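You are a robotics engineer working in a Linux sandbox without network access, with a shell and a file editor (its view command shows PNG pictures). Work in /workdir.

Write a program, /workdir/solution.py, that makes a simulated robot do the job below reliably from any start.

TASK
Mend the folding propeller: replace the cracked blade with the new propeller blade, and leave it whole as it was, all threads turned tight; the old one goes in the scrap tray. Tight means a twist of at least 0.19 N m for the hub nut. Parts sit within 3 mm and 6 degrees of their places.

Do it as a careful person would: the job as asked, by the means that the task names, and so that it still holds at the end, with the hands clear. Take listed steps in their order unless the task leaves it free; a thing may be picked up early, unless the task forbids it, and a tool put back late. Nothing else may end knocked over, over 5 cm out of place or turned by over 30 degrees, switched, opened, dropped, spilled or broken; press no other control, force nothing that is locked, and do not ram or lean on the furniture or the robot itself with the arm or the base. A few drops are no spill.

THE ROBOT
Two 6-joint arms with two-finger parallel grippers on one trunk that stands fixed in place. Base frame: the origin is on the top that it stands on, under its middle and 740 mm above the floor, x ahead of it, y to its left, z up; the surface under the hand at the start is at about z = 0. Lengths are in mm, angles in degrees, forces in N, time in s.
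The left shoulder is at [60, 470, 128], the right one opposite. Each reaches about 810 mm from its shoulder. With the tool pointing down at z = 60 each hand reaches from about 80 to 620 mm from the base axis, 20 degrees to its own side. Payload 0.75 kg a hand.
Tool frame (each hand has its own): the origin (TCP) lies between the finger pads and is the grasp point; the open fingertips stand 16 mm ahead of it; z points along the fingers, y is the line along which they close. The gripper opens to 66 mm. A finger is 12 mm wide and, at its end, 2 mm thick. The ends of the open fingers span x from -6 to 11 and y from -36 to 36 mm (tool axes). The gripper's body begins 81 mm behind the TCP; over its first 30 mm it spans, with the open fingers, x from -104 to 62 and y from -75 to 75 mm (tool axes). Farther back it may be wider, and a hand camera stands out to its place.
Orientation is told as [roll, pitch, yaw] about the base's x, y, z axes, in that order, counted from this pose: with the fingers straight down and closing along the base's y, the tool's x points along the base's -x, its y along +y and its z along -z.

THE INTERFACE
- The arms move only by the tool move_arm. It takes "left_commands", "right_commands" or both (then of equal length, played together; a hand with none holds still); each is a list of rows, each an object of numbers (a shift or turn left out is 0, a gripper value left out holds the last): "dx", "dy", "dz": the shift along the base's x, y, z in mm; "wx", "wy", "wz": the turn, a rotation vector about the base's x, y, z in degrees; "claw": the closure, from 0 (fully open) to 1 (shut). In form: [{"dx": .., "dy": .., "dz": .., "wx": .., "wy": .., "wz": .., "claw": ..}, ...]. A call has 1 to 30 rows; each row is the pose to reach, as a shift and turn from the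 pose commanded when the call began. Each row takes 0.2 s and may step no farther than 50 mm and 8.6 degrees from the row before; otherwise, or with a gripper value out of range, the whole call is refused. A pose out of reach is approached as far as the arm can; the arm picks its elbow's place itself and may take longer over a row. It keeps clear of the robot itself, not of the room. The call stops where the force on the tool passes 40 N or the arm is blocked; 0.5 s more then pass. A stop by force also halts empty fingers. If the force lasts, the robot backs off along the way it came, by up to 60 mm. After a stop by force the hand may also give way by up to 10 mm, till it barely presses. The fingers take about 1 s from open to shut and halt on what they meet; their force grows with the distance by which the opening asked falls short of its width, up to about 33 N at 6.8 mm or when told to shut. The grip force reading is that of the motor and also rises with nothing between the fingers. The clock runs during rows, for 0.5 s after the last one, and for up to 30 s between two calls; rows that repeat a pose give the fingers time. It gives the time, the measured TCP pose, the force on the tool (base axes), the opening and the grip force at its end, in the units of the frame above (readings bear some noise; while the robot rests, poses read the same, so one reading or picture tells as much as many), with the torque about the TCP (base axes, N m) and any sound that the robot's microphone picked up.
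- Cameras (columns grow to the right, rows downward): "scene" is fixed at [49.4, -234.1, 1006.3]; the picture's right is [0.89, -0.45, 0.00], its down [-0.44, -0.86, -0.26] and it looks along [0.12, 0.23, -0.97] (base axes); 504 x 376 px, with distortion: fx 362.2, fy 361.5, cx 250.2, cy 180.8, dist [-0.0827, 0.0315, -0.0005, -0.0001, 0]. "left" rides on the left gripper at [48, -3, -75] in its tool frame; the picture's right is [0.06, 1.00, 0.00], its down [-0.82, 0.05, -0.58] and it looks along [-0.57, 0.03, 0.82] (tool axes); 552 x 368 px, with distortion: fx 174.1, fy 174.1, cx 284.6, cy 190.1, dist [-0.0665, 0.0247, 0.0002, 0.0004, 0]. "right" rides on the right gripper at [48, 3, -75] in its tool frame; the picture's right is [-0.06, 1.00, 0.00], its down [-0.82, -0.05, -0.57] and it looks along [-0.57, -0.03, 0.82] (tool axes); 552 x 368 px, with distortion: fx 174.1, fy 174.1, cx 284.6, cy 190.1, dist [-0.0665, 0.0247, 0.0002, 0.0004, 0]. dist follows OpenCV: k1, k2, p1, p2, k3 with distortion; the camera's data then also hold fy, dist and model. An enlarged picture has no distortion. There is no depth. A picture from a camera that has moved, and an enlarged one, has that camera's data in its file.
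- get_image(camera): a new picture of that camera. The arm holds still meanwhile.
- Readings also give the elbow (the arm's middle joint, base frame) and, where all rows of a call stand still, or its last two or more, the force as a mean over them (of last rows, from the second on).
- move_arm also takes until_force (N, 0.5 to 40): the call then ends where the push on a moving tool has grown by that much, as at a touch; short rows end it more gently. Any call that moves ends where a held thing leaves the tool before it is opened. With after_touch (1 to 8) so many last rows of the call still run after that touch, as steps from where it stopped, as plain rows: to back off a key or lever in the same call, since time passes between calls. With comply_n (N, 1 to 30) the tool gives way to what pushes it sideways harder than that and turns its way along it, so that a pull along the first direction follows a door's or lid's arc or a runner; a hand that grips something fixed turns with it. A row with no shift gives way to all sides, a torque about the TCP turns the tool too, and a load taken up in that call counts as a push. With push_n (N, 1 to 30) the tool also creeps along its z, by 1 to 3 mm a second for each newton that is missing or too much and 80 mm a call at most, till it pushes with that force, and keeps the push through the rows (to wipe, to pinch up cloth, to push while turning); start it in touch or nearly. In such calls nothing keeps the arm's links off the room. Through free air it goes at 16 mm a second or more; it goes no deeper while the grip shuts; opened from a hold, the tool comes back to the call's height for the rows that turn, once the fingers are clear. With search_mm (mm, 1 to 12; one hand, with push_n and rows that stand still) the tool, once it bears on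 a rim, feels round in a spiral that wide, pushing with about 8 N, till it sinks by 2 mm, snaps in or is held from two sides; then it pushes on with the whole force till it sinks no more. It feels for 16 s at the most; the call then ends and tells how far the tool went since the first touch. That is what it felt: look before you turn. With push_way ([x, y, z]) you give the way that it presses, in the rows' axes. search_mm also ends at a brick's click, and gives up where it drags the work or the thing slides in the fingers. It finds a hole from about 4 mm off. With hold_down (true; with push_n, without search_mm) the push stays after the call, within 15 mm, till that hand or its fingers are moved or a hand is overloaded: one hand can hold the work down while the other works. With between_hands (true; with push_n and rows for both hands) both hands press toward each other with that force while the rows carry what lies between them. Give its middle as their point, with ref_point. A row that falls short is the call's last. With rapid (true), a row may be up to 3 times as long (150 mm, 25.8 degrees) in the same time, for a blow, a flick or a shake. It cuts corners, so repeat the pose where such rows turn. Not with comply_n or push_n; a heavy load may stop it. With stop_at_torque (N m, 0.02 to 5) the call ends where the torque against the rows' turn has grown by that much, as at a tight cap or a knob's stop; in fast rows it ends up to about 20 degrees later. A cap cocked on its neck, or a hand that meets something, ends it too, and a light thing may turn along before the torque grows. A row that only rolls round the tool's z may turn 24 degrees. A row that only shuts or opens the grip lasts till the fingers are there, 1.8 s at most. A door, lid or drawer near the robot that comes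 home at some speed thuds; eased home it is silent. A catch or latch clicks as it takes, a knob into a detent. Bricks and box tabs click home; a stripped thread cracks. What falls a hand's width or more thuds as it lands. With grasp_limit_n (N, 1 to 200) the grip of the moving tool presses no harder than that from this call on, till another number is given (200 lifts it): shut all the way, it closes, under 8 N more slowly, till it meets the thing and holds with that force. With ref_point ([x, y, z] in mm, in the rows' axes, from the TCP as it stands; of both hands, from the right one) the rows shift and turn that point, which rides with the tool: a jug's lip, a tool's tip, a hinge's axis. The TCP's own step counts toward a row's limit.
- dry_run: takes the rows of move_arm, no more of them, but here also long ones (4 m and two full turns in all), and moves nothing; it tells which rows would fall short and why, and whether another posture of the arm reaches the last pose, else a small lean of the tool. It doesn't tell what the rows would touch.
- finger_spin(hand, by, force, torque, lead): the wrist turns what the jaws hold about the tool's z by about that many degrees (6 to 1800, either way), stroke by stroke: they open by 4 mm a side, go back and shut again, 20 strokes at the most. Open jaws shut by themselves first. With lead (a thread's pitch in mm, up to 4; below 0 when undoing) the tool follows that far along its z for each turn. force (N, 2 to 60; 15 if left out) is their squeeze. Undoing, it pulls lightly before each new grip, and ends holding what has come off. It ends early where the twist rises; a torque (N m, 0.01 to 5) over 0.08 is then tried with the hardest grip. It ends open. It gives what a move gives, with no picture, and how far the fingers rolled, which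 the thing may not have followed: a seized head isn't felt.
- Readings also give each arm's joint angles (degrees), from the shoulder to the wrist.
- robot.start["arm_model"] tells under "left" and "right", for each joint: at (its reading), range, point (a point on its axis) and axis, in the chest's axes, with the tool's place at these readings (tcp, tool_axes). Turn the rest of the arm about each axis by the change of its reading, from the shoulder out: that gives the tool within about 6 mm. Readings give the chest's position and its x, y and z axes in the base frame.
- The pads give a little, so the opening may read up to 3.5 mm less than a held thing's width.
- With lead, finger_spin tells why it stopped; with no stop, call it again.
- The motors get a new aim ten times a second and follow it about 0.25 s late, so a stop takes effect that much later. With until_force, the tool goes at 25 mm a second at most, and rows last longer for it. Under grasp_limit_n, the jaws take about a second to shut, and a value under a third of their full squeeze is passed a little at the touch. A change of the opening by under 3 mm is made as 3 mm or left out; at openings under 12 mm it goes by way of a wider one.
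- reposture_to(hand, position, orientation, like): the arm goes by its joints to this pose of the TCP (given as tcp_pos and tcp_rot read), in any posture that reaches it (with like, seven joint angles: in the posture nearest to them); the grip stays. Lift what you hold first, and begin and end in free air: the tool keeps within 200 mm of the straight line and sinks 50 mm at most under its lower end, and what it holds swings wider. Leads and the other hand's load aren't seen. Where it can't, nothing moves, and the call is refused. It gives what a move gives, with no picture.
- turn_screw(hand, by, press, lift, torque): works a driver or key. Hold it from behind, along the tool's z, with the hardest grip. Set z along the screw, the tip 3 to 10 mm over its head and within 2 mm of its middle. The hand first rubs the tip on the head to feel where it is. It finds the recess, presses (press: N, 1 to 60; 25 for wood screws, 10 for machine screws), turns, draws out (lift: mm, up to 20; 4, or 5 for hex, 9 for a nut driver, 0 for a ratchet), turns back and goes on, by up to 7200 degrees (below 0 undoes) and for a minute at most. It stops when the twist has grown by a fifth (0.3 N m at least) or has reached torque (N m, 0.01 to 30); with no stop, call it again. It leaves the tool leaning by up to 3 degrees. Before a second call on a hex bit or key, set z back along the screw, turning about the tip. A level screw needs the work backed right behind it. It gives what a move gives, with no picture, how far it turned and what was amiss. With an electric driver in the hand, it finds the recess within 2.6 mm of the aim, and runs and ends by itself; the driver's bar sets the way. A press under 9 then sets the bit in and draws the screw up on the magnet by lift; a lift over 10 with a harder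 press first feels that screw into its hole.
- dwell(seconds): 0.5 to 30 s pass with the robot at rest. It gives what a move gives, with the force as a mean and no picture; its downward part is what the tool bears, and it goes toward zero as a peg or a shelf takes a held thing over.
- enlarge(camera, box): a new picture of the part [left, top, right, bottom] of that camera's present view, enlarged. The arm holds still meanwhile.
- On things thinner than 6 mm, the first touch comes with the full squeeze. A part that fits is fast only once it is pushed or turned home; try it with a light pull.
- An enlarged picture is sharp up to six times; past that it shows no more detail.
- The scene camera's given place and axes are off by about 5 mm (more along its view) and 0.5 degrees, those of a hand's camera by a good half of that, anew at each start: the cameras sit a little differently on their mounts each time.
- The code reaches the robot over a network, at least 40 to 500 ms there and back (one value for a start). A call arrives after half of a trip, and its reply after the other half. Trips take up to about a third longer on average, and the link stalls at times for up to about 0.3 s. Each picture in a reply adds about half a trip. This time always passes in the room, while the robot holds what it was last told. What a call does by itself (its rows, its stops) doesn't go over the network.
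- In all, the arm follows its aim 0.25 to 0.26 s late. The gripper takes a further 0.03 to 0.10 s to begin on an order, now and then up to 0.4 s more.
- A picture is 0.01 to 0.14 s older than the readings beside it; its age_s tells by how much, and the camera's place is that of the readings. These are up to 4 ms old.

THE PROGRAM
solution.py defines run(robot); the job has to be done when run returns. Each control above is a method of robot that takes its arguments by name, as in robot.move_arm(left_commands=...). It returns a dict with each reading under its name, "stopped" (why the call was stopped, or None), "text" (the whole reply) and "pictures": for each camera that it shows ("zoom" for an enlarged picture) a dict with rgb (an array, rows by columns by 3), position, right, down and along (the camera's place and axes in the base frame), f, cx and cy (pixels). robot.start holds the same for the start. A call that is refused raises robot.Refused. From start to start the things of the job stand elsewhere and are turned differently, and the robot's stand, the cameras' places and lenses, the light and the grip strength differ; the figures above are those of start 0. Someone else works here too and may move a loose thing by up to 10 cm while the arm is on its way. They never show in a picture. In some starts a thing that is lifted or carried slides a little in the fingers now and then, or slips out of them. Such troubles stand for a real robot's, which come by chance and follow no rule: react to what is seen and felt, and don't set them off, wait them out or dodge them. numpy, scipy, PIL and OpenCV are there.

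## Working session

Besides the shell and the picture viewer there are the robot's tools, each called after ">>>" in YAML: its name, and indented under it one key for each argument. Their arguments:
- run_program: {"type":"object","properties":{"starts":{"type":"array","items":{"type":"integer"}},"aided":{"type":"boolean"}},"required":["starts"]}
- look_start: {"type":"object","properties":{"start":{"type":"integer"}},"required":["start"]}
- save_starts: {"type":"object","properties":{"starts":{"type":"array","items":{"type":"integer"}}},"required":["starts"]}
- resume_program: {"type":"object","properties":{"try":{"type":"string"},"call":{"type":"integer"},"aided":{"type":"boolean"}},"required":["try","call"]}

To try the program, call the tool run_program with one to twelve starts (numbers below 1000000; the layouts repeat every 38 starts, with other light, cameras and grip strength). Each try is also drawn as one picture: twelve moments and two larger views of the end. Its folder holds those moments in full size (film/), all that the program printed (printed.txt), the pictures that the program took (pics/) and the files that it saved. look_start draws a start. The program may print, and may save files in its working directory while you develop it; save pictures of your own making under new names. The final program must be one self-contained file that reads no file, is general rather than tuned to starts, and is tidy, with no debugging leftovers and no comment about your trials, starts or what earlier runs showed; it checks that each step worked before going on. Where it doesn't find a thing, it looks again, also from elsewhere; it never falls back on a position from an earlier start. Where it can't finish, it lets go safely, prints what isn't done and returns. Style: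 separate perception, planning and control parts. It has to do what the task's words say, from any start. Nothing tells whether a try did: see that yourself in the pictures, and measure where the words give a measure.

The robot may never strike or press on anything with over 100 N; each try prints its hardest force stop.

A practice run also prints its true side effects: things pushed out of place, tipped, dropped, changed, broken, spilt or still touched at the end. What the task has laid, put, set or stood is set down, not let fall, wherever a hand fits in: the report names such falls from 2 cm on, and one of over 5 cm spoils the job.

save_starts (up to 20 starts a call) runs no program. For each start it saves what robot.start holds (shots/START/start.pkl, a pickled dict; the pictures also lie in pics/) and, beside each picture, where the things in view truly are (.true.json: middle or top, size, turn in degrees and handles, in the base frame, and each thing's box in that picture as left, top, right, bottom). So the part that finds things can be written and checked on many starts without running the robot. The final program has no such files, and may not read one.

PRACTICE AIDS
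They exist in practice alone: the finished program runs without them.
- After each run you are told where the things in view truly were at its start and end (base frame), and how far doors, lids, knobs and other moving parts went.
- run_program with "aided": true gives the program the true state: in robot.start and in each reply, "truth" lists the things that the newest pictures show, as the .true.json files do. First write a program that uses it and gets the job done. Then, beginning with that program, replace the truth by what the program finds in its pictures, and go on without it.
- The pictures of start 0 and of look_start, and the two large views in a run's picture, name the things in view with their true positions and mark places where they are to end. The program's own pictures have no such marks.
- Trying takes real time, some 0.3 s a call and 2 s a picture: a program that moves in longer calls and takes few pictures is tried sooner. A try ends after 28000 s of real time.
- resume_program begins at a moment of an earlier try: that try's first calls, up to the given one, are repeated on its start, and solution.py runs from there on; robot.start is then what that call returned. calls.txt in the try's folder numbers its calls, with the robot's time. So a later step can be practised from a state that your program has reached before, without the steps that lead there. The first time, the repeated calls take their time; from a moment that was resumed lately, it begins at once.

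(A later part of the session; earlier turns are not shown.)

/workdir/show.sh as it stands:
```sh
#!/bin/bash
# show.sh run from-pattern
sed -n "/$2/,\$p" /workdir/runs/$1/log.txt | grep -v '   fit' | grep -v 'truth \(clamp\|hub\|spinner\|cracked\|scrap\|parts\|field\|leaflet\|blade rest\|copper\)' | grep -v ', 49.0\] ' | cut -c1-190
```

```bash
cd /workdir; ./show.sh 048_start142 'cracked blade in the scrap' | head -100; cat runs/048_start142/printed.txt
```

```text
#147 ===== put the cracked blade in the scrap tray 285.70
#149 tray 0.78 [ 186. -256.    0.    0.    0.   24.] [ 186.46 -262.24   -0.89    2.85    0.38   25.6 ] 0.67 158 [1.68 1.74 1.91 0.48 0.55 0.73]
#149 grip cracked blade right [  13.5   -0.    17.5    0.     0.  -180. ] [210.1   66.24  45.     0.     0.   -90.35] 1.64
#152 bearing [-1.17 -2.33 -2.26 -0.   -0.14 -0.  ] 0.91 585 [0.07 0.19 0.27 0.12 0.14 0.04]
#155 bearing [ 0.85  0.55  0.07  0.07 -0.03 -0.04] 0.85 728 [0.03 0.12 0.12 0.09 0.06 0.03]
#161 shut on cracked blade right [209.62  52.23  62.68  -0.14   0.14  89.73] F [-1.4, -6.7, 0.1] T [-0.14, 0.15, 0.04] w 17.40 g 33.20 t 314.50
#162 lifted right [209.14  51.32  79.32   0.23   0.87  89.75] F [-1.4, -3.0, -8.5] T [0.38, -0.13, 0.02] w 17.40 g 33.00 t 317.50
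#164 load cracked blade [-13.24  -0.02  17.64   0.25   0.21 179.86] [ 0.81 -0.02 -0.01 -0.11 -0.07 -0.22] 0.82 152 [0.27 0.06 0.33 0.7  0.35 0.09]
#164 bearing [ 0.1   0.84  0.65 -0.06  0.05 -0.05] 0.70 250 [0.07 0.21 0.23 0.12 0.16 0.05]
#165 DROP ('cracked blade', 1, 'carry', 0.32) [216.91  41.23 109.95  -0.45  -1.23 -97.77]
#166 heard: thud
#168 TROUBLE the held thing left the tool 326.70
#168    truth propeller blade [263.0, 398.0, 28.0] -18.00 0
#175 tray 0.78 [ 186. -260.    0.    0.    0.   27.] [ 186.53 -262.33   -1.      2.81    0.25   25.71] 0.68 160 [1.68 1.74 1.91 0.49 0.54 0.73]
#178 find cracked blade [0.85, 0.84, 0.83, 0.83, 0.82, 0.79, 0.62, 0.5, 0.45]
#178    truth propeller blade [263.0, 398.0, 28.0] -18.00 0
#178 grip cracked blade left [  17.24    0.     17.93    0.    -15.   -180.  ] [ 216.46   54.57    8.91   -4.73  -25.01 -101.77] 66.51
#178 drag [192.91 -63.58  82.57   0.     0.   -90.35] [-101.63  -42.1     0.  ]
#181 press 12.0 left [192.73 -63.16  87.68  -0.18   0.49 -90.39] F [-4.5, 14.3, -1.6] T [-0.3, -0.12, 0.05] w 0.00 g 22.70 t 359.00
#182 press 10.0 left [193.21 -63.48  89.11  -0.08   0.48 -90.35] F [0.4, -1.6, -5.8] T [0.06, -0.09, -0.03] w 0.00 g 23.20 t 360.80
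#183 press 8.0 left [192.99 -64.06  90.2    0.1   -0.03 -90.43] F [9.8, -27.4, 2.5] T [0.37, 0.04, -0.03] w 0.00 g 23.20 t 362.20
#184 press 6.0 left [192.12 -63.36  88.56  -0.11  -0.33 -90.35] F [7.6, -25.1, 1.3] T [0.37, 0.02, -0.09] w 0.00 g 22.40 t 363.60
#185 press 4.0 left [192.94 -64.17  84.39  -0.09   0.24 -90.08] F [-3.7, 10.2, 0.7] T [0.17, 0.15, 0.05] w 0.00 g 22.80 t 365.20
#186 press 2.0 left [193.13 -64.09  81.32  -0.01   0.2  -90.66] F [7.8, -27.2, 3.2] T [0.3, 0.14, 0.0] w 0.00 g 22.90 t 366.60
#187 press 0.0 left [193.18 -63.33  80.86  -0.02  -0.02 -90.54] F [7.4, -27.1, 3.5] T [0.28, 0.09, -0.06] w 0.00 g 23.60 t 367.90
#188 press -2.0 left [193.57 -65.23  83.25   0.09  -0.26 -90.18] F [-6.9, 23.9, -4.7] T [-0.37, -0.03, -0.04] w 0.00 g 23.00 t 369.40
#189 press -4.0 left [193.24 -65.36  81.3    0.18  -0.45 -90.37] F [8.8, -23.8, 5.5] T [0.33, 0.16, 0.0] w 0.00 g 23.10 t 371.20
#189 drag from left [193.24 -65.36  81.3    0.18  -0.45 -90.37] F [8.8, -23.8, 5.5] T [0.33, 0.16, 0.0] w 0.00 g 23.10 t 371.20
#189    truth propeller blade [263.0, 398.0, 28.0] -18.00 0
#190 drag to left [  92.72 -105.78   75.03   -0.07    0.27  -90.45] F [-3.3, 30.4, -4.5] T [-0.36, -0.09, 0.02] w 0.00 g 23.20 t 378.30
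#190    truth propeller blade [263.0, 398.0, 28.0] -18.00 0
#194 find cracked blade [0.83, 0.82, 0.82, 0.82, 0.68, 0.67, 0.45, 0.44, 0.43]
#194    truth propeller blade [263.0, 398.0, 28.0] -18.00 0
#194 grip cracked blade right [  17.24    0.     17.93    0.    -15.   -180.  ] [ 239.25   59.03   11.14    1.04  -18.83 -116.51] 116.81
#195 drag [184.75 -46.19  71.93   0.     0.    89.65] [-101.63  -42.1     0.  ]
#199 press 12.0 right [184.42 -47.49  83.54   0.02   0.21  89.86] F [1.3, 2.6, 5.5] T [-0.31, 0.17, 0.0] w 0.00 g 26.10 t 406.40
#200 press 10.0 right [184.68 -45.93  80.65  -0.05  -0.17  89.42] F [-0.8, -4.7, 2.6] T [-0.22, 0.09, 0.01] w 0.00 g 26.30 t 408.00
#201 press 8.0 right [184.48 -45.82  80.47   0.02  -0.09  89.92] F [-2.7, -6.4, 0.4] T [0.1, -0.11, 0.01] w 0.00 g 25.60 t 409.40
#202 press 6.0 right [184.78 -47.32  76.68  -0.08  -0.07  89.58] F [-0.1, 2.8, 6.1] T [-0.34, 0.17, -0.04] w 0.00 g 26.20 t 411.20
#203 press 4.0 right [184.59 -47.32  74.63   0.01   0.13  89.57] F [-5.2, -13.8, -1.7] T [0.19, -0.11, 0.0] w 0.00 g 25.90 t 412.60
#204 press 2.0 right [185.57 -42.98  74.07  -0.16  -0.59  89.84] F [-1.4, -4.7, 1.9] T [-0.36, 0.0, 0.01] w 0.00 g 25.30 t 414.00
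#205 press 0.0 right [184.6  -47.15  70.89  -0.01   0.34  89.45] F [3.1, 12.0, -0.8] T [0.36, -0.12, 0.04] w 0.00 g 25.90 t 415.60
#206 press -2.0 right [184.63 -47.02  69.13  -0.09   0.04  89.42] F [2.2, 9.8, 2.8] T [-0.39, 0.09, -0.04] w 0.00 g 26.00 t 417.00
#207 press -4.0 right [185.45 -46.55  68.53   0.17  -0.17  89.89] F [-4.6, -14.9, 0.8] T [-0.41, 0.01, -0.07] w 0.00 g 26.00 t 418.50
#207 drag from right [185.45 -46.55  68.53   0.17  -0.17  89.89] F [-4.6, -14.9, 0.8] T [-0.41, 0.01, -0.07] w 0.00 g 26.00 t 418.50
#207    truth propeller blade [263.0, 398.0, 28.0] -18.00 0
#208 drag to right [ 82.53 -88.74  69.71  -0.11  -0.11  89.39] F [2.0, 16.4, -0.5] T [-0.38, -0.02, 0.04] w 0.00 g 25.80 t 425.50
#208    truth propeller blade [263.0, 398.0, 28.0] -18.00 0
#213 find cracked blade [0.87, 0.87, 0.82, 0.82, 0.7, 0.69, 0.42, 0.4, 0.37]
#213    truth propeller blade [263.0, 398.0, 28.0] -18.00 0
#213 grip cracked blade left [  17.24    0.     17.93    0.    -15.   -180.  ] [ 264.72   53.51    4.26   12.08  -22.98 -140.15] 100.08
#213 drag [173.3  -25.97  73.73   0.     0.   -90.35] [-55.43 -22.96   0.  ]
#216 press 12.0 left [173.88 -26.28  84.23  -0.    -0.02 -90.56] F [0.0, -4.7, 5.2] T [0.31, 0.2, -0.03] w 0.00 g 24.30 t 451.40
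#217 press 10.0 left [173.25 -26.31  83.38   0.1   -0.08 -90.19] F [4.7, -11.8, 0.2] T [0.22, 0.18, -0.04] w 0.00 g 24.00 t 452.80
#218 press 8.0 left [172.62 -26.08  78.21  -0.22   0.3  -90.82] F [-4.2, 10.9, -0.7] T [-0.26, -0.19, 0.06] w 0.00 g 24.10 t 454.40
#219 press 6.0 left [173.47 -26.38  77.39  -0.23   0.09 -90.66] F [1.7, -10.0, -4.6] T [-0.21, 0.0, -0.02] w 0.00 g 24.70 t 455.80
#220 press 4.0 left [173.77 -26.42  78.59   0.19  -0.12 -89.98] F [5.2, -13.1, -2.3] T [-0.11, 0.07, 0.01] w 0.00 g 24.00 t 457.20
#221 press 2.0 left [171.94 -25.7   73.94  -0.13   0.13 -90.43] F [1.3, -4.1, 6.0] T [0.35, 0.06, -0.01] w 0.00 g 24.10 t 458.80
#222 press 0.0 left [173.46 -26.38  70.99  -0.15   0.06 -90.58] F [1.2, -4.6, 5.0] T [0.32, 0.22, 0.0] w 0.00 g 24.60 t 460.20
#223 press -2.0 left [174.24 -26.34  70.26   0.04  -0.04 -90.61] F [6.2, -20.0, -0.2] T [0.31, 0.12, -0.06] w 0.00 g 24.30 t 461.70
#224 press -4.0 left [172.24 -27.17  70.31   0.14  -0.32 -90.25] F [6.5, -21.2, 0.8] T [0.31, 0.19, -0.08] w 0.00 g 24.30 t 463.10
#224 drag from left [172.24 -27.17  70.31   0.14  -0.32 -90.25] F [6.5, -21.2, 0.8] T [0.31, 0.19, -0.08] w 0.00 g 24.30 t 463.10
#224    truth propeller blade [263.0, 398.0, 28.0] -18.00 0
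#225 drag to left [117.74 -49.74  70.19  -0.12   0.01 -90.41] F [-3.9, 20.4, -2.7] T [-0.36, -0.05, -0.01] w 0.00 g 24.70 t 467.80
#225    truth propeller blade [263.0, 398.0, 28.0] -18.00 0
#229 find cracked blade [0.9, 0.89, 0.77, 0.77, 0.63, 0.62, 0.47, 0.44, 0.42]
#229    truth propeller blade [263.0, 398.0, 28.0] -18.00 0
#229 grip cracked blade right [  13.5   -0.    17.5    0.     0.  -180. ] [ 268.22   57.6     7.99    0.6    -1.4  -142.56] 68.48
#230 drag [165.1  -17.34  30.17   0.     0.    89.65] [ -0. -60.   0.]
#233 press 12.0 right [165.5  -16.73  41.66   0.01  -0.21  89.71] F [1.5, 3.7, 6.3] T [-0.35, 0.18, -0.07] w 0.00 g 25.70 t 494.10
#234 press 10.0 right [165.2  -17.47  40.17  -0.    -0.11  89.7 ] F [1.4, 4.2, 4.8] T [-0.34, 0.15, -0.04] w 0.00 g 26.00 t 495.50
#235 press 8.0 right [164.82 -18.    36.44   0.07   0.1   89.67] F [-0.7, -2.9, 3.8] T [-0.33, 0.15, -0.07] w 0.00 g 25.70 t 497.10
#236 press 6.0 right [165.03 -16.09  36.73  -0.2   -0.01  89.69] F [-2.9, -16.8, 0.5] T [-0.14, 0.13, -0.03] w 0.00 g 25.70 t 498.50
#237 press 4.0 right [166.37 -16.32  34.1   -0.21  -0.31  89.65] F [-0.1, 2.5, 4.7] T [-0.29, -0.03, -0.01] w 0.00 g 26.00 t 500.10
#238 press 2.0 right [164.25 -19.03  31.14   0.24   0.42  89.53] F [-1.1, -5.2, 2.1] T [0.33, -0.16, 0.07] w 0.00 g 25.80 t 501.80
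#239 press 0.0 right [165.1  -17.63  30.2    0.15   0.    89.81] F [-0.4, -5.9, 3.3] T [-0.22, 0.11, -0.06] w 0.00 g 25.30 t 503.40
#240 press -2.0 right [165.32 -17.04  28.28  -0.33  -0.22  89.8 ] F [2.1, 3.7, 5.5] T [-0.36, 0.19, -0.02] w 0.00 g 26.20 t 505.00
#241 press -4.0 right [165.51 -17.2   26.37   0.12   0.31  89.81] F [-3.4, -15.3, 0.6] T [0.2, -0.07, -0.02] w 0.00 g 25.70 t 506.70
#241 drag from right [165.51 -17.2   26.37   0.12   0.31  89.81] F [-3.4, -15.3, 0.6] T [0.2, -0.07, -0.02] w 0.00 g 25.70 t 506.70
#241    truth propeller blade [263.0, 398.0, 28.0] -18.00 0
#242 drag to right [167.29 -76.18  28.58  -0.19  -0.45  89.71] F [3.3, 16.4, -2.2] T [-0.36, 0.03, 0.01] w 0.00 g 25.90 t 511.10
#242    truth propeller blade [263.0, 398.0, 28.0] -18.00 0
#248 find cracked blade [0.81, 0.8, 0.69, 0.68, 0.57, 0.57, 0.49, 0.46, 0.46]
#248    truth propeller blade [263.0, 398.0, 28.0] -18.00 0
#248 grip cracked blade right [  17.24    0.     17.93    0.    -15.   -180.  ] [ 239.1    77.14    8.01   -0.33   -0.7  -125.61] 180.43
#250 drag [163.48 -24.52  28.6    0.     0.    89.65] [-77.78 -77.78   0.  ]
#253 press 12.0 right [163.16 -25.68  36.83   0.04   0.41  89.64] F [-3.4, -12.2, -0.7] T [0.36, -0.1, -0.01] w 0.00 g 25.50 t 550.80
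#254 press 10.0 right [163.78 -23.25  40.41  -0.11  -0.21  89.75] F [-0.4, -1.8, -6.7] T [-0.14, -0.07, -0.02] w 0.00 g 26.00 t 552.40
#255 press 8.0 right [163.65 -23.36  36.76   0.18  -0.38  89.49] F [-0.7, 0.7, 4.9] T [-0.2, -0.1, 0.06] w 0.00 g 26.00 t 554.10
#256 press 6.0 right [163.53 -24.5   33.95   0.06   0.02  89.49] F [0.8, -0.8, 3.3] T [0.18, -0.03, 0.02] w 0.00 g 26.00 t 555.80
#257 press 4.0 right [162.82 -24.87  31.72  -0.17   0.3   89.8 ] F [-0.9, -3.0, 4.1] T [-0.27, 0.14, -0.07] w 0.00 g 25.30 t 557.20
#258 press 2.0 right [163.94 -24.54  29.68  -0.18   0.3   89.79] F [-0.8, -1.9, 4.4] T [-0.39, -0.06, 0.01] w 0.00 g 26.20 t 558.60
#259 press 0.0 right [164.03 -23.74  28.33   0.14  -0.39  89.72] F [3.9, 19.3, -1.0] T [-0.34, 0.05, -0.04] w 0.00 g 26.00 t 560.00
#260 press -2.0 right [163.49 -25.18  28.26   0.02   0.01  89.74] F [-1.4, -1.8, 4.5] T [0.28, 0.0, 0.02] w 0.00 g 25.50 t 561.60
#261 press -4.0 right [163.39 -25.19  28.06   0.02   0.01  89.74] F [-1.4, -6.7, 11.3] T [-0.45, 0.13, -0.03] w 0.00 g 25.60 t 563.20
#261 drag from right [163.39 -25.19  28.06   0.02   0.01  89.74] F [-1.4, -6.7, 11.3] T [-0.45, 0.13, -0.03] w 0.00 g 25.60 t 563.20
#261    truth propeller blade [263.0, 398.0, 28.0] -18.00 0
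#262 drag to right [ 84.75 -99.23  27.48  -0.15  -0.5   89.11] F [1.7, 14.5, -2.8] T [-0.37, 0.06, 0.01] w 0.00 g 25.70 t 570.20
#262    truth propeller blade [263.0, 398.0, 28.0] -18.00 0
#267 find cracked blade [0.87, 0.86, 0.74, 0.74, 0.61, 0.6, 0.43, 0.42, 0.41]
drops [('cracked blade', 1, 'carry', 0.32), ('new blade', 1, 'carry', 0.66)]
Could not put the cracked blade in the scrap tray: the held thing left the tool.
Could not put the cracked blade in the scrap tray: the right arm did not get there: stopped in row 4 (right hand): the force on the tool passed its limit at 50 N (the readings are from after the stop); the commanded pose is now the measured one.
Could not put the cracked blade in the scrap tray: the right arm did not get there: stopped in row 5 (right hand): the force on the tool passed its limit at 51 N (the readings are from after the stop); the commanded pose is now the measured one.
Could not put the cracked blade in the scrap tray: the right arm did not get there: stopped in row 4 (right hand): the force on the tool passed its limit at 49 N (the readings are from after the stop); the commanded pose is now the measured one.
Could not put the cracked blade in the scrap tray: the cracked blade is not seen in the fingers.
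Could not put the cracked blade in the scrap tray: the cracked blade is not seen in the fingers.
Could not put the cracked blade in the scrap tray: the cracked blade is not seen in the fingers.
Could not let go: the cracked blade is not seen in the fingers.
Could not let go: the cracked blade is not seen in the fingers.
Could not let go: the cracked blade is not seen in the fingers.
Could not let go: the cracked blade is not seen in the fingers.
Could not let go: the cracked blade is not seen in the fingers.
Could not let go: the cracked blade is not seen in the fingers.
Could not let go: the cracked blade is not seen in the fingers.
Not done: put the cracked blade in the scrap tray; fit the new blade; keep the good blade in its place; fit the clamp bar; start the hub nut; turn the hub nut tight; press the spinner on.
```

```bash
cd /workdir; ./show.sh 048_start142 '#267 find' | grep -v ' press ' | grep -v 'truth propeller blade .263' | head -90
```

```text
#267 find cracked blade [0.87, 0.86, 0.74, 0.74, 0.61, 0.6, 0.43, 0.42, 0.41]
#267 grip cracked blade right [  17.24    0.     17.93    0.    -15.   -180.  ] [ 225.99   59.48    8.96    0.7    -0.94 -128.1 ] 137.01
#268 drag [145.81 -38.74  30.1    0.     0.    89.65] [-77.78 -77.78   0.  ]
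#280 drag from right [145.6  -38.1   26.48   0.06  -0.28  89.39] F [2.7, 5.3, 7.6] T [-0.38, 0.18, -0.17] w 0.00 g 25.70 t 618.30
#281 drag to right [  67.54 -114.56   29.55    0.08   -0.58   89.45] F [-0.2, 15.0, -2.2] T [-0.4, 0.06, -0.09] w 0.00 g 26.30 t 625.30
#286 find cracked blade [0.85, 0.83, 0.72, 0.71, 0.6, 0.6, 0.42, 0.42, 0.42]
#286 grip cracked blade right [  17.24    0.     17.93    0.    -15.   -180.  ] [ 223.46   59.31    8.99    0.61   -0.74 -127.48] 124.02
#287 drag [144.4  -39.8   29.67   0.     0.    89.65] [-77.78 -77.78   0.  ]
#298 drag from right [144.08 -40.81  25.02   0.02   0.12  89.79] F [2.3, 3.9, 5.4] T [-0.2, 0.07, 0.02] w 0.00 g 26.00 t 672.80
#299 drag to right [  67.22 -113.83   29.04    0.29   -0.96   89.21] F [1.7, 15.0, -2.8] T [-0.39, -0.1, 0.08] w 0.00 g 25.80 t 679.80
#304 find cracked blade [0.85, 0.83, 0.72, 0.71, 0.6, 0.6, 0.42, 0.42, 0.42]
#304 grip cracked blade right [  17.24    0.     17.93    0.    -15.   -180.  ] [ 223.27   58.81    8.83    0.59   -0.82 -127.68] 124.44
#305 drag [143.85 -40.01  29.68   0.     0.    89.65] [-42.43 -42.43   0.  ]
#317 drag from right [143.61 -40.32  23.87   0.05   0.04  89.27] F [0.1, 2.2, 4.7] T [-0.11, -0.06, 0.0] w 0.00 g 26.20 t 728.70
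#318 drag to right [101.77 -81.58  26.66  -0.02  -0.02  89.42] F [3.0, 16.1, -2.2] T [-0.35, 0.04, 0.04] w 0.00 g 25.70 t 733.20
#323 find cracked blade [0.89, 0.88, 0.75, 0.75, 0.61, 0.6, 0.44, 0.42, 0.41]
#323 grip cracked blade right [  17.24    0.     17.93    0.    -15.   -180.  ] [ 223.65   57.67    7.66    3.61   -2.07 -127.37] 130.50
#324 drag [144.73 -41.37  31.35   0.     0.    89.65] [-77.78 -77.78   0.  ]
#335 drag from right [143.59 -41.55  26.38   0.05  -0.07  89.48] F [0.7, 6.2, 6.3] T [-0.41, 0.04, -0.09] w 0.00 g 26.30 t 780.20
#336 drag to right [  67.31 -118.76   29.14   -0.05   -0.19   89.56] F [1.5, 15.1, -2.6] T [-0.39, -0.08, 0.08] w 0.00 g 26.10 t 787.20
#341 find cracked blade [0.84, 0.83, 0.71, 0.7, 0.59, 0.59, 0.45, 0.43, 0.41]
#341 grip cracked blade right [  17.24    0.     17.93    0.    -15.   -180.  ] [ 219.88   58.15    9.25    0.55   -0.67 -126.69] 91.37
#342 drag [142.24 -42.04  29.78   0.     0.    89.65] [-42.43 -42.43   0.  ]
#353 drag from right [141.96 -41.22  25.82   0.05  -0.37  89.65] F [-1.9, -5.0, 2.9] T [0.18, -0.06, 0.07] w 0.00 g 26.00 t 834.60
#354 drag to right [100.43 -82.21  27.68  -0.27  -0.42  89.32] F [2.2, 16.2, -2.1] T [-0.38, 0.02, 0.02] w 0.00 g 25.40 t 839.20
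#359 find cracked blade [0.88, 0.88, 0.75, 0.75, 0.61, 0.6, 0.45, 0.42, 0.41]
#359 grip cracked blade right [  17.24    0.     17.93    0.    -15.   -180.  ] [ 222.56   56.85    6.22    3.84   -2.85 -127.24] 134.57
#360 drag [143.94 -42.27  31.68   0.     0.    89.65] [-77.78 -77.78   0.  ]
#371 drag from right [144.14 -42.54  26.83   0.02   0.21  89.8 ] F [-1.6, -5.7, 4.9] T [-0.4, 0.1, 0.01] w 0.00 g 25.00 t 886.00
#372 drag to right [  66.68 -117.16   30.7     0.39   -0.74   88.92] F [0.5, 14.7, -2.3] T [-0.36, -0.06, 0.0] w 0.00 g 25.50 t 893.00
#377 find cracked blade [0.85, 0.83, 0.71, 0.71, 0.6, 0.59, 0.43, 0.42, 0.42]
#377 grip cracked blade right [  17.24    0.     17.93    0.    -15.   -180.  ] [ 219.97   57.86    9.02    0.56   -0.73 -126.68] 92.04
#378 drag [142.35 -42.34  29.68   0.     0.    89.65] [-42.43 -42.43   0.  ]
#389 drag from right [142.14 -42.03  25.89   0.04  -0.28  89.85] F [-0.5, -2.9, 4.5] T [-0.13, -0.04, -0.02] w 0.00 g 25.60 t 941.10
#390 drag to right [100.36 -83.11  27.79  -0.1   -0.53  89.7 ] F [1.1, 15.1, -2.0] T [-0.41, -0.02, 0.0] w 0.00 g 25.80 t 945.60
#395 find cracked blade [0.87, 0.87, 0.76, 0.75, 0.61, 0.61, 0.46, 0.43, 0.41]
#395 grip cracked blade right [  17.24    0.     17.93    0.    -15.   -180.  ] [ 218.92   56.95    6.16    3.49   -3.37 -126.39] 103.38
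#396 drag [141.91 -43.27  32.78   0.     0.    89.65] [-77.78 -77.78   0.  ]
#407 drag from right [141.8  -43.07  28.39  -0.04  -0.27  89.67] F [-1.6, -0.8, 4.1] T [-0.14, 0.08, -0.04] w 0.00 g 26.00 t 992.70
#408 drag to right [  63.91 -119.15   31.9     0.39   -0.54   89.24] F [1.2, 14.8, -1.7] T [-0.35, 0.08, 0.0] w 0.00 g 25.90 t 999.80
#413 find cracked blade [0.84, 0.82, 0.71, 0.71, 0.6, 0.6, 0.44, 0.42, 0.41]
#413 grip cracked blade right [  17.24    0.     17.93    0.    -15.   -180.  ] [ 215.23   58.24    9.53    0.7    -0.71 -124.87] 24.00
#417 find cracked blade [0.59, 0.57, 0.48, 0.46, 0.46, 0.39, 0.34, 0.33, 0.3]
#421 close cracked blade [ 220.75   51.98    7.39   -0.31   -2.49 -124.67] [ 0.65 -0.48 -1.38 -0.58  0.57 -0.11] 0.74 216 [0.17 0.19 0.3  0.45 0.53 0.09]
#423 STOPPED move_arm stopped in row 4 (right hand): the force on the tool passed its limit at 50 N (the readings are from after the
#424 TROUBLE the right arm did not get there: stopped in row 4 (right hand): the force on the tool passed its limit at 50 N (the readings are from after the stop); the commanded pose is now 
#430 tray 0.78 [ 186. -256.    0.    0.    0.   24.] [ 186.5  -262.24   -0.89    2.86    0.34   25.63] 0.68 159 [1.68 1.74 1.91 0.48 0.54 0.73]
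#433 bearing [ 1.12 -0.07  0.14 -0.26  0.1   0.03] 0.88 358 [0.07 0.16 0.29 0.22 0.16 0.07]
#435 bearing [-0.47  0.28 -0.13 -0.23 -0.07 -0.03] 0.91 612 [0.04 0.12 0.12 0.18 0.08 0.05]
#435 seat cracked blade (np.float64(45.0), np.float64(51.0), np.float64(57.0)) [ 0.16 -0.06 62.46  0.03  0.09  0.02] 0.02 6
#438 find cracked blade [0.83, 0.81, 0.7, 0.7, 0.62, 0.61, 0.45, 0.43, 0.39]
#438 grip cracked blade right [  17.24    0.     17.93    0.    -15.   -180.  ] [ 220.32   55.76   10.15    0.44   -1.65 -124.94] 87.96
#439 drag [145.95 -46.67  32.9    0.     0.    89.65] [-77.78 -77.78   0.  ]
#452 drag from right [146.32 -47.37  27.69   0.31  -0.07  89.34] F [0.9, 7.7, 6.5] T [-0.4, 0.05, -0.06] w 0.00 g 23.10 t 1110.00
#453 drag to right [  66.92 -125.     29.43    0.31   -0.07   89.42] F [1.1, 13.2, -3.1] T [-0.27, -0.04, 0.01] w 0.00 g 23.10 t 1117.00
#457 find cracked blade [0.75, 0.74, 0.68, 0.67, 0.6, 0.59, 0.45, 0.43, 0.42]
#457 grip cracked blade right [  13.5   -0.    17.5    0.     0.  -180. ] [ 224.04   45.49    7.66    0.11   -0.45 -125.28] 21.06
#460 find cracked blade [0.71, 0.69, 0.58, 0.56, 0.47, 0.46, 0.45, 0.44, 0.37]
#464 close cracked blade [ 221.38   53.2     9.43    0.03   -2.41 -125.1 ] [-0.26  0.3   1.1  -0.34  0.06  0.11] 0.84 255 [0.13 0.14 0.32 0.49 0.57 0.07]
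#466 STOPPED move_arm stopped in row 5 (right hand): the force on the tool passed its limit at 51 N (the readings are from after the
#467 TROUBLE the right arm did not get there: stopped in row 5 (right hand): the force on the tool passed its limit at 51 N (the readings are from after the stop); the commanded pose is now 
#473 tray 0.78 [ 186. -260.    0.    0.    0.   27.] [ 186.53 -262.45   -1.02    2.87    0.24   25.79] 0.68 159 [1.68 1.74 1.91 0.49 0.54 0.73]
#476 bearing [ 0.55 -0.26  0.02  0.19  0.05 -0.02] 0.89 366 [0.07 0.15 0.29 0.2  0.16 0.07]
#478 bearing [-0.41  0.17 -0.08 -0.17 -0.05  0.  ] 0.92 617 [0.04 0.12 0.13 0.18 0.08 0.04]
#478 seat cracked blade (np.float64(45.0), np.float64(51.0), np.float64(57.0)) [ 0.13 -0.06 62.54  0.03  0.07  0.02] 0.01 4
#481 find cracked blade [0.83, 0.81, 0.7, 0.69, 0.61, 0.6, 0.44, 0.42, 0.41]
#481 grip cracked blade right [  17.24    0.     17.93    0.    -15.   -180.  ] [ 219.78   53.4    10.      0.46   -1.62 -125.1 ] 24.00
#485 find cracked blade [0.59, 0.57, 0.47, 0.45, 0.45, 0.39, 0.35, 0.33, 0.33]
#489 close cracked blade [ 220.35   50.17    7.55   -0.52   -2.58 -124.76] [ 0.2   0.06 -0.73 -0.18  0.86  0.15] 0.86 248 [0.16 0.19 0.29 0.4  0.51 0.08]
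#490 STOPPED move_arm stopped in row 4 (right hand): the force on the tool passed its limit at 49 N (the readings are from after the
#491 TROUBLE the right arm did not get there: stopped in row 4 (right hand): the force on the tool passed its limit at 49 N (the readings are from after the stop); the commanded pose is now 
#497 tray 0.78 [ 186. -256.    0.    0.    0.   24.] [ 186.45 -262.27   -0.92    2.88    0.29   25.66] 0.68 160 [1.68 1.74 1.91 0.48 0.55 0.74]
#500 bearing [ 0.39 -0.03  0.28  0.21  0.11  0.03] 0.89 361 [0.08 0.16 0.3  0.22 0.16 0.07]
#502 bearing [-0.4   0.16 -0.11 -0.18 -0.05 -0.02] 0.92 615 [0.04 0.12 0.12 0.19 0.08 0.05]
#502 seat cracked blade (np.float64(45.0), np.float64(51.0), np.float64(57.0)) [ 0.03 -0.   45.07  0.    0.02  0.18] 0.01 3
#505 find cracked blade [0.83, 0.81, 0.7, 0.7, 0.62, 0.61, 0.45, 0.44, 0.43]
#505 grip cracked blade right [  17.24    0.     17.93    0.    -15.   -180.  ] [ 219.64   53.74   10.24    0.42   -1.68 -125.05] 24.00
#509 find cracked blade [0.63, 0.61, 0.49, 0.47, 0.47, 0.42, 0.4, 0.35, 0.35]
#513 close cracked blade [ 219.98   50.22    7.93   -0.75   -2.36 -124.57] [-0.27 -0.36 -1.69 -0.01  0.97  0.31] 0.84 245 [0.16 0.2  0.28 0.4  0.49 0.08]
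#520 shut on cracked blade right [201.65  39.44  25.39   1.46 -13.13  55.97] F [-2.0, 11.7, -0.5] T [-0.2, -0.06, -0.01] w 17.60 g 33.00 t 1267.60
#523 load cracked blade [-14.31   0.2   19.92  -0.5  -16.07 178.58] [ 0.41  0.2  -1.21 -0.37  0.6  -2.28] 0.16 32 [1.39 0.29 1.4  0.96 0.45 0.35]
#523 TROUBLE the cracked blade is not seen in the fingers 1269.50
#528 tray 0.13 [ 178.45 -262.27    0.      0.      0.     27.  ] [ 178.95 -259.79   -0.01    0.19    0.3    26.01] 0.85 34 [1.29 1.09 1.98 1.   0.78 0.59]
#530 tray 0.78 [ 186. -256.    0.    0.    0.   24.] [ 186.44 -262.27   -0.9     2.86    0.33   25.6 ] 0.68 159 [1.68 1.74 1.91 0.48 0.54 0.73]
#532 tray 0.16 [ 182.44 -266.27    0.      0.      0.     27.  ] [ 182.37 -267.05    0.     -0.04    0.12   26.  ] 0.95 37 [0.41 1.79 1.98 0.84 0.92 0.5 ]
#535    unsure [ 1.4  -0.36 -1.14 -0.08  4.65 -0.26] 0.04 2.04
#535 load cracked blade [ -15.57   -0.36   19.68   -0.89  -15.49 -179.04] [-0.85 -0.36 -1.45 -0.    0.02  0.  ] 0.03 6 [2.05 0.29 2.22 0.3  0.3  0.29]
#535 TROUBLE the cracked blade is not seen in the fingers 1298.10
#540 tray 0.15 [ 178.37 -263.05    0.      0.      0.     27.  ] [ 178.55 -260.21   -0.03    0.19    0.27   26.07] 0.88 36 [1.35 1.05 1.98 1.   0.74 0.57]
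#542 tray 0.78 [ 186. -260.    0.    0.    0.   27.] [ 186.58 -262.39   -1.01    2.85    0.26   25.73] 0.67 158 [1.68 1.74 1.91 0.49 0.54 0.73]
```

```bash
cd /workdir; ./show.sh 048_start149 'cracked blade in the scrap' | grep -v ' press ' | head -70; cat runs/048_start149/printed.txt; ls runs/048_start149 | head -100
```

```text
#144 ===== put the cracked blade in the scrap tray 224.00
#146 tray 0.97 [ 326. -248.    0.    0.    0.  159.] [ 326.96 -249.69   -2.87   -1.05   -1.39  158.47] 0.80 189 [0.73 1.06 1.86 0.84 0.62 0.32]
#146 grip cracked blade right [  15.48   -0.     17.85    0.     -8.   -180.  ] [224.44  71.18  45.     0.     0.   -89.67] 2.60
#149 bearing [ 0.51  0.4  -0.58  0.12  0.14  0.1 ] 0.84 529 [0.07 0.23 0.29 0.13 0.15 0.05]
#152 bearing [ 0.35 -0.8  -1.31 -0.08  0.24 -0.13] 0.69 577 [0.04 0.15 0.13 0.1  0.07 0.03]
#156 shut on cracked blade right [224.56  55.85  61.52  -0.08  -7.73  90.34] F [0.4, 5.3, 2.2] T [-0.33, 0.0, 0.0] w 17.40 g 32.80 t 244.90
#157 lifted right [224.61  55.3   79.93   0.17  -6.94  90.42] F [-0.5, -1.0, -7.9] T [0.3, -0.02, -0.01] w 17.40 g 32.50 t 247.40
#159 load cracked blade [-11.44   0.06  19.32   0.07  -6.94 179.67] [ 1.53  0.06  0.89  0.01 -0.78 -0.33] 0.79 126 [0.5  0.07 0.64 0.76 0.41 0.09]
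#159 bearing [-0.29  1.06  1.64  0.07 -0.26 -0.04] 0.71 245 [0.06 0.28 0.23 0.11 0.17 0.04]
#160 DROP ('cracked blade', 1, 'carry', 0.29) [223.6   51.03 120.55   0.13   0.05 -82.37]
#161 heard: thud
#163 TROUBLE the held thing left the tool 255.00
#163    truth propeller blade [277.0, 416.0, 28.0] 8.00 0
#169 tray 0.97 [ 326. -248.    0.    0.    0.  159.] [ 326.74 -249.81   -2.8    -1.     -1.24  158.38] 0.80 187 [0.73 1.05 1.86 0.83 0.62 0.32]
#172 bearing [ 0.08 -0.27  0.    0.05 -0.09  0.12] 0.95 401 [0.07 0.15 0.29 0.19 0.15 0.06]
#174 bearing [-0.4   0.45 -0.06 -0.21 -0.03 -0.02] 0.93 640 [0.05 0.11 0.13 0.16 0.08 0.04]
#174 seat cracked blade (np.float64(45.0), np.float64(51.0), np.float64(57.0)) [-0.15 -0.01 51.78 -0.06 -0.    0.84] 0.14 48
#177 find cracked blade [0.83, 0.83, 0.83, 0.82, 0.81, 0.77, 0.63, 0.53, 0.44]
#177    truth propeller blade [277.0, 416.0, 28.0] 8.00 0
#177 grip cracked blade right [  17.24    0.     17.93    0.    -15.   -180.  ] [212.35  54.21   9.41   3.08 -24.99 -80.28] 23.38
#181 find cracked blade [0.78, 0.73, 0.73, 0.71, 0.61, 0.59, 0.47, 0.46, 0.45]
#181    truth propeller blade [277.0, 416.0, 28.0] 8.00 0
#185 close cracked blade [211.75  55.88  11.01   1.94 -23.72 -79.9 ] [-0.54  0.25  1.07  1.53 -0.43  0.57] 0.84 259 [0.06 0.14 0.36 0.29 0.49 0.19]
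#195 shut on cracked blade right [217.65  47.05  37.19  -1.91   8.09 100.28] F [2.9, 1.2, 2.2] T [-0.16, -0.1, -0.1] w 18.30 g 32.90 t 308.70
#198 load cracked blade [  -9.99   -1.33   26.84   -0.85  -22.55 -177.16] [ 3.33 -1.33  2.44  0.73  6.95  2.9 ] 0.64 120 [0.42 0.07 0.64 0.6  0.29 0.15]
#200 tray 0.12 [ 318.74 -249.81    0.      0.      0.    159.  ] [ 316.58 -248.13   -0.06   -0.25   -0.52  159.97] 0.78 29 [0.54 2.11 1.97 0.93 0.95 0.63]
#202 tray 0.97 [ 326. -248.    0.    0.    0.  159.] [ 326.79 -249.75   -2.85   -1.05   -1.33  158.42] 0.78 183 [0.72 1.05 1.86 0.83 0.62 0.32]
#204 tray 0.11 [ 314.79 -245.75    0.      0.      0.    159.  ] [ 312.22 -251.36   -0.16    0.15   -0.2   160.04] 0.91 31 [1.41 1.54 1.97 0.99 0.86 0.57]
#206 tray 0.97 [ 326. -248.    0.    0.    0.  159.] [ 326.88 -249.78   -2.87   -1.01   -1.32  158.48] 0.78 183 [0.72 1.05 1.86 0.83 0.62 0.32]
#208 tray 0.10 [ 314.88 -245.78    0.      0.      0.    159.  ] [ 312.25 -251.11   -0.15    0.19   -0.28  160.04] 0.91 29 [1.37 1.61 1.98 0.99 0.9  0.58]
#210 tray 0.97 [ 326. -248.    0.    0.    0.  159.] [ 326.83 -249.81   -2.8    -0.99   -1.3   158.34] 0.79 185 [0.72 1.05 1.86 0.83 0.61 0.32]
#212 tray 0.11 [ 314.83 -245.81    0.      0.      0.    159.  ] [ 311.9  -251.48   -0.17    0.14   -0.19  160.11] 0.91 30 [1.39 1.63 1.97 0.99 0.91 0.59]
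#214 tray 0.97 [ 326. -248.    0.    0.    0.  159.] [ 326.84 -249.87   -2.91   -1.03   -1.35  158.41] 0.81 191 [0.72 1.05 1.86 0.83 0.62 0.32]
#217 load cracked blade [  -6.92   -2.23   28.58   -1.85  -31.74 -175.34] [ 3.07 -0.9   1.74  0.28  9.23  1.36] 0.17 31 [0.48 0.16 1.59 0.89 1.53 0.43]
#217 TROUBLE the cracked blade is not seen in the fingers 347.40
#217    truth propeller blade [277.0, 416.0, 28.0] 8.00 0
#222 tray 0.12 [ 318.84 -249.87    0.      0.      0.    159.  ] [ 316.58 -247.81   -0.07   -0.27   -0.53  159.71] 0.81 30 [0.54 2.11 1.97 0.93 0.95 0.63]
#224 tray 0.97 [ 326. -248.    0.    0.    0.  159.] [ 326.84 -249.93   -2.88   -1.06   -1.35  158.38] 0.79 185 [0.73 1.05 1.86 0.83 0.62 0.32]
#226 tray 0.10 [ 314.84 -245.93    0.      0.      0.    159.  ] [ 312.03 -251.43   -0.16    0.16   -0.23  160.14] 0.88 29 [1.38 1.61 1.97 0.99 0.91 0.58]
#228 tray 0.97 [ 326. -248.    0.    0.    0.  159.] [ 326.97 -249.91   -2.86   -1.05   -1.34  158.36] 0.79 185 [0.73 1.05 1.86 0.83 0.62 0.32]
#230 tray 0.11 [ 314.97 -245.91    0.      0.      0.    159.  ] [ 311.72 -251.42   -0.17    0.22   -0.31  160.2 ] 0.91 30 [1.4  1.62 1.97 0.99 0.91 0.59]
#232 tray 0.97 [ 326. -248.    0.    0.    0.  159.] [ 326.82 -249.85   -2.88   -0.98   -1.38  158.38] 0.81 190 [0.72 1.05 1.86 0.83 0.61 0.32]
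#234 tray 0.10 [ 314.82 -245.85    0.      0.      0.    159.  ] [ 311.9  -251.5    -0.17    0.18   -0.27  160.14] 0.91 29 [1.38 1.67 1.97 0.99 0.92 0.57]
#236 tray 0.97 [ 326. -248.    0.    0.    0.  159.] [ 326.79 -249.99   -2.89   -1.     -1.34  158.33] 0.82 193 [0.73 1.05 1.86 0.83 0.61 0.32]
#239 load cracked blade [  -6.44   -2.07   28.62   -1.84  -31.15 -175.36] [ 3.55 -0.75  1.78  0.31  8.64  1.35] 0.18 33 [0.42 0.14 1.53 0.88 1.18 0.38]
#239 TROUBLE the cracked blade is not seen in the fingers 387.20
#239    truth propeller blade [277.0, 416.0, 28.0] 8.00 0
#244 tray 0.12 [ 318.79 -249.99    0.      0.      0.    159.  ] [ 316.38 -248.81   -0.04   -0.23   -0.49  160.2 ] 0.83 30 [0.5  2.08 1.97 0.92 0.94 0.61]
#246 tray 0.97 [ 326. -248.    0.    0.    0.  159.] [ 326.88 -250.01   -2.85   -0.99   -1.28  158.37] 0.74 175 [0.73 1.05 1.86 0.84 0.62 0.32]
#248 tray 0.09 [ 314.88 -250.01    0.      0.      0.    159.  ] [ 311.75 -252.38   -0.1     0.19   -0.27  160.48] 0.90 28 [1.34 1.67 1.98 0.99 0.94 0.59]
#250 tray 0.97 [ 326. -248.    0.    0.    0.  159.] [ 326.88 -249.76   -2.82   -1.05   -1.32  158.45] 0.81 190 [0.73 1.05 1.86 0.84 0.63 0.32]
#252 tray 0.10 [ 314.88 -249.76    0.      0.      0.    159.  ] [ 311.9  -251.7    -0.09    0.19   -0.27  160.25] 0.91 29 [1.38 1.59 1.98 0.99 0.9  0.6 ]
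#254 tray 0.97 [ 326. -248.    0.    0.    0.  159.] [ 326.83 -249.82   -2.82   -1.09   -1.28  158.44] 0.83 195 [0.73 1.05 1.86 0.83 0.62 0.32]
#256 tray 0.11 [ 314.83 -249.82    0.      0.      0.    159.  ] [ 311.89 -251.93   -0.1     0.21   -0.3   160.32] 0.89 31 [1.43 1.62 1.97 0.99 0.89 0.56]
#258 tray 0.97 [ 326. -248.    0.    0.    0.  159.] [ 326.83 -249.95   -2.9    -1.01   -1.32  158.37] 0.80 189 [0.73 1.05 1.86 0.83 0.62 0.32]
#261    unsure [ 3.36 -0.78  1.73  0.42  7.03  1.58] 0.17 1.67
#261 load cracked blade [ -10.04   -1.69   25.77   -0.85  -22.59 -177.11] [-0.04 -0.36 -1.07 -0.    0.03  0.04] 0.08 14 [1.1  0.14 1.59 0.3  0.3  0.27]
#261 TROUBLE the cracked blade is not seen in the fingers 427.10
#261    truth propeller blade [277.0, 416.0, 28.0] 8.00 0
#266 tray 0.13 [ 318.83 -249.95    0.      0.      0.    159.  ] [ 316.43 -248.03   -0.07   -0.26   -0.53  159.79] 0.84 31 [0.5  2.11 1.97 0.92 0.94 0.58]
#268 tray 0.97 [ 326. -248.    0.    0.    0.  159.] [ 326.85 -249.87   -2.86   -0.96   -1.3   158.36] 0.78 184 [0.72 1.05 1.86 0.83 0.62 0.32]
#270 tray 0.11 [ 314.85 -245.87    0.      0.      0.    159.  ] [ 311.78 -251.8    -0.18    0.18   -0.25  160.24] 0.91 31 [1.41 1.65 1.97 0.99 0.91 0.55]
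#272 tray 0.97 [ 326. -248.    0.    0.    0.  159.] [ 326.88 -249.77   -2.82   -0.98   -1.39  158.4 ] 0.77 182 [0.73 1.06 1.86 0.83 0.62 0.33]
#274 tray 0.11 [ 314.88 -249.77    0.      0.      0.    159.  ] [ 311.82 -251.55   -0.09    0.17   -0.25  159.98] 0.91 31 [1.4  1.57 1.97 0.99 0.88 0.56]
#276 tray 0.97 [ 326. -248.    0.    0.    0.  159.] [ 326.9  -250.05   -2.93   -0.97   -1.29  158.39] 0.80 187 [0.73 1.05 1.86 0.84 0.62 0.32]
#278 tray 0.11 [ 314.9  -246.05    0.      0.      0.    159.  ] [ 312.02 -251.25   -0.16    0.16   -0.22  160.02] 0.91 31 [1.41 1.53 1.97 0.99 0.87 0.56]
#280 tray 0.97 [ 326. -248.    0.    0.    0.  159.] [ 326.81 -249.76   -2.8    -1.04   -1.3   158.41] 0.78 184 [0.73 1.05 1.86 0.83 0.62 0.32]
#283    unsure [ 3.49 -0.66  1.4   0.4   5.81  1.42] 0.18 1.18
#283 load cracked blade [ -10.23   -0.83   26.57   -0.9   -22.57 -176.98] [-0.24  0.5  -0.27  0.05  0.02  0.16] 0.06 10 [1.32 0.23 1.63 0.3  0.3  0.28]
#283 TROUBLE the cracked blade is not seen in the fingers 467.40
drops [('cracked blade', 1, 'carry', 0.29), ('new blade', 1, 'carry', 0.83)]
Could not put the cracked blade in the scrap tray: the held thing left the tool.
Could not put the cracked blade in the scrap tray: the cracked blade is not seen in the fingers.
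Could not put the cracked blade in the scrap tray: the cracked blade is not seen in the fingers.
Could not put the cracked blade in the scrap tray: the cracked blade is not seen in the fingers.
Could not put the cracked blade in the scrap tray: the cracked blade is not seen in the fingers.
Could not put the cracked blade in the scrap tray: the cracked blade is not seen in the fingers.
Could not put the cracked blade in the scrap tray: the cracked blade is not seen in the fingers.
Not done: put the cracked blade in the scrap tray; fit the new blade; keep the good blade in its place; fit the clamp bar; start the hub nut; turn the hub nut tight; press the spinner on.
calls.txt
film
film.png
log.txt
pics
printed.txt
rec.pkl
room.png
solution.py
v010_scene.pkl
v010_scene.png
v014_mount.pkl
v014_mount.png
v016_bearing.pkl
v016_bearing.png
v017_wing0.pkl
v017_wing0.png
v018_wing1.pkl
v018_wing1.png
v022_mount.pkl
v022_mount.png
v024_bearing.pkl
v024_bearing.png
v025_wing0.pkl
v025_wing0.png
v026_wing1.pkl
v026_wing1.png
v029_bearing.pkl
v029_bearing.png
v032_bearing.pkl
v032_bearing.png
v040_bearing.pkl
v040_bearing.png
v040_load.pkl
v040_load.png
v043_load.pkl
v043_load.png
v059_bearing.pkl
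v059_bearing.png
v062_bearing.pkl
v062_bearing.png
v062_seat.pkl
v062_seat.png
v066_bearing.pkl
v066_bearing.png
v066_seat.pkl
v066_seat.png
v070_bearing.pkl
v070_bearing.png
v070_seat.pkl
v070_seat.png
v074_bearing.pkl
v074_bearing.png
v074_seat.pkl
v074_seat.png
v078_bearing.pkl
v078_bearing.png
v078_seat.pkl
v078_seat.png
v082_bearing.pkl
v082_bearing.png
v082_seat.pkl
v082_seat.png
v086_bearing.pkl
v086_bearing.png
v086_seat.pkl
v086_seat.png
v090_bearing.pkl
v090_bearing.png
v090_seat.pkl
v090_seat.png
v094_bearing.pkl
v094_bearing.png
v094_seat.pkl
v094_seat.png
v098_bearing.pkl
v098_bearing.png
v098_seat.pkl
v098_seat.png
v103_bearing.pkl
v103_bearing.png
v103_load.pkl
v103_load.png
v106_load.pkl
v106_load.png
v120_bearing.pkl
v120_bearing.png
v123_bearing.pkl
v123_bearing.png
v130_bearing.pkl
v130_bearing.png
v130_load.pkl
v130_load.png
v133_load.pkl
v133_load.png
v146_tray.pkl
v146_tray.png
v149_bearing.pkl
v149_bearing.png
v152_bearing.pkl
```

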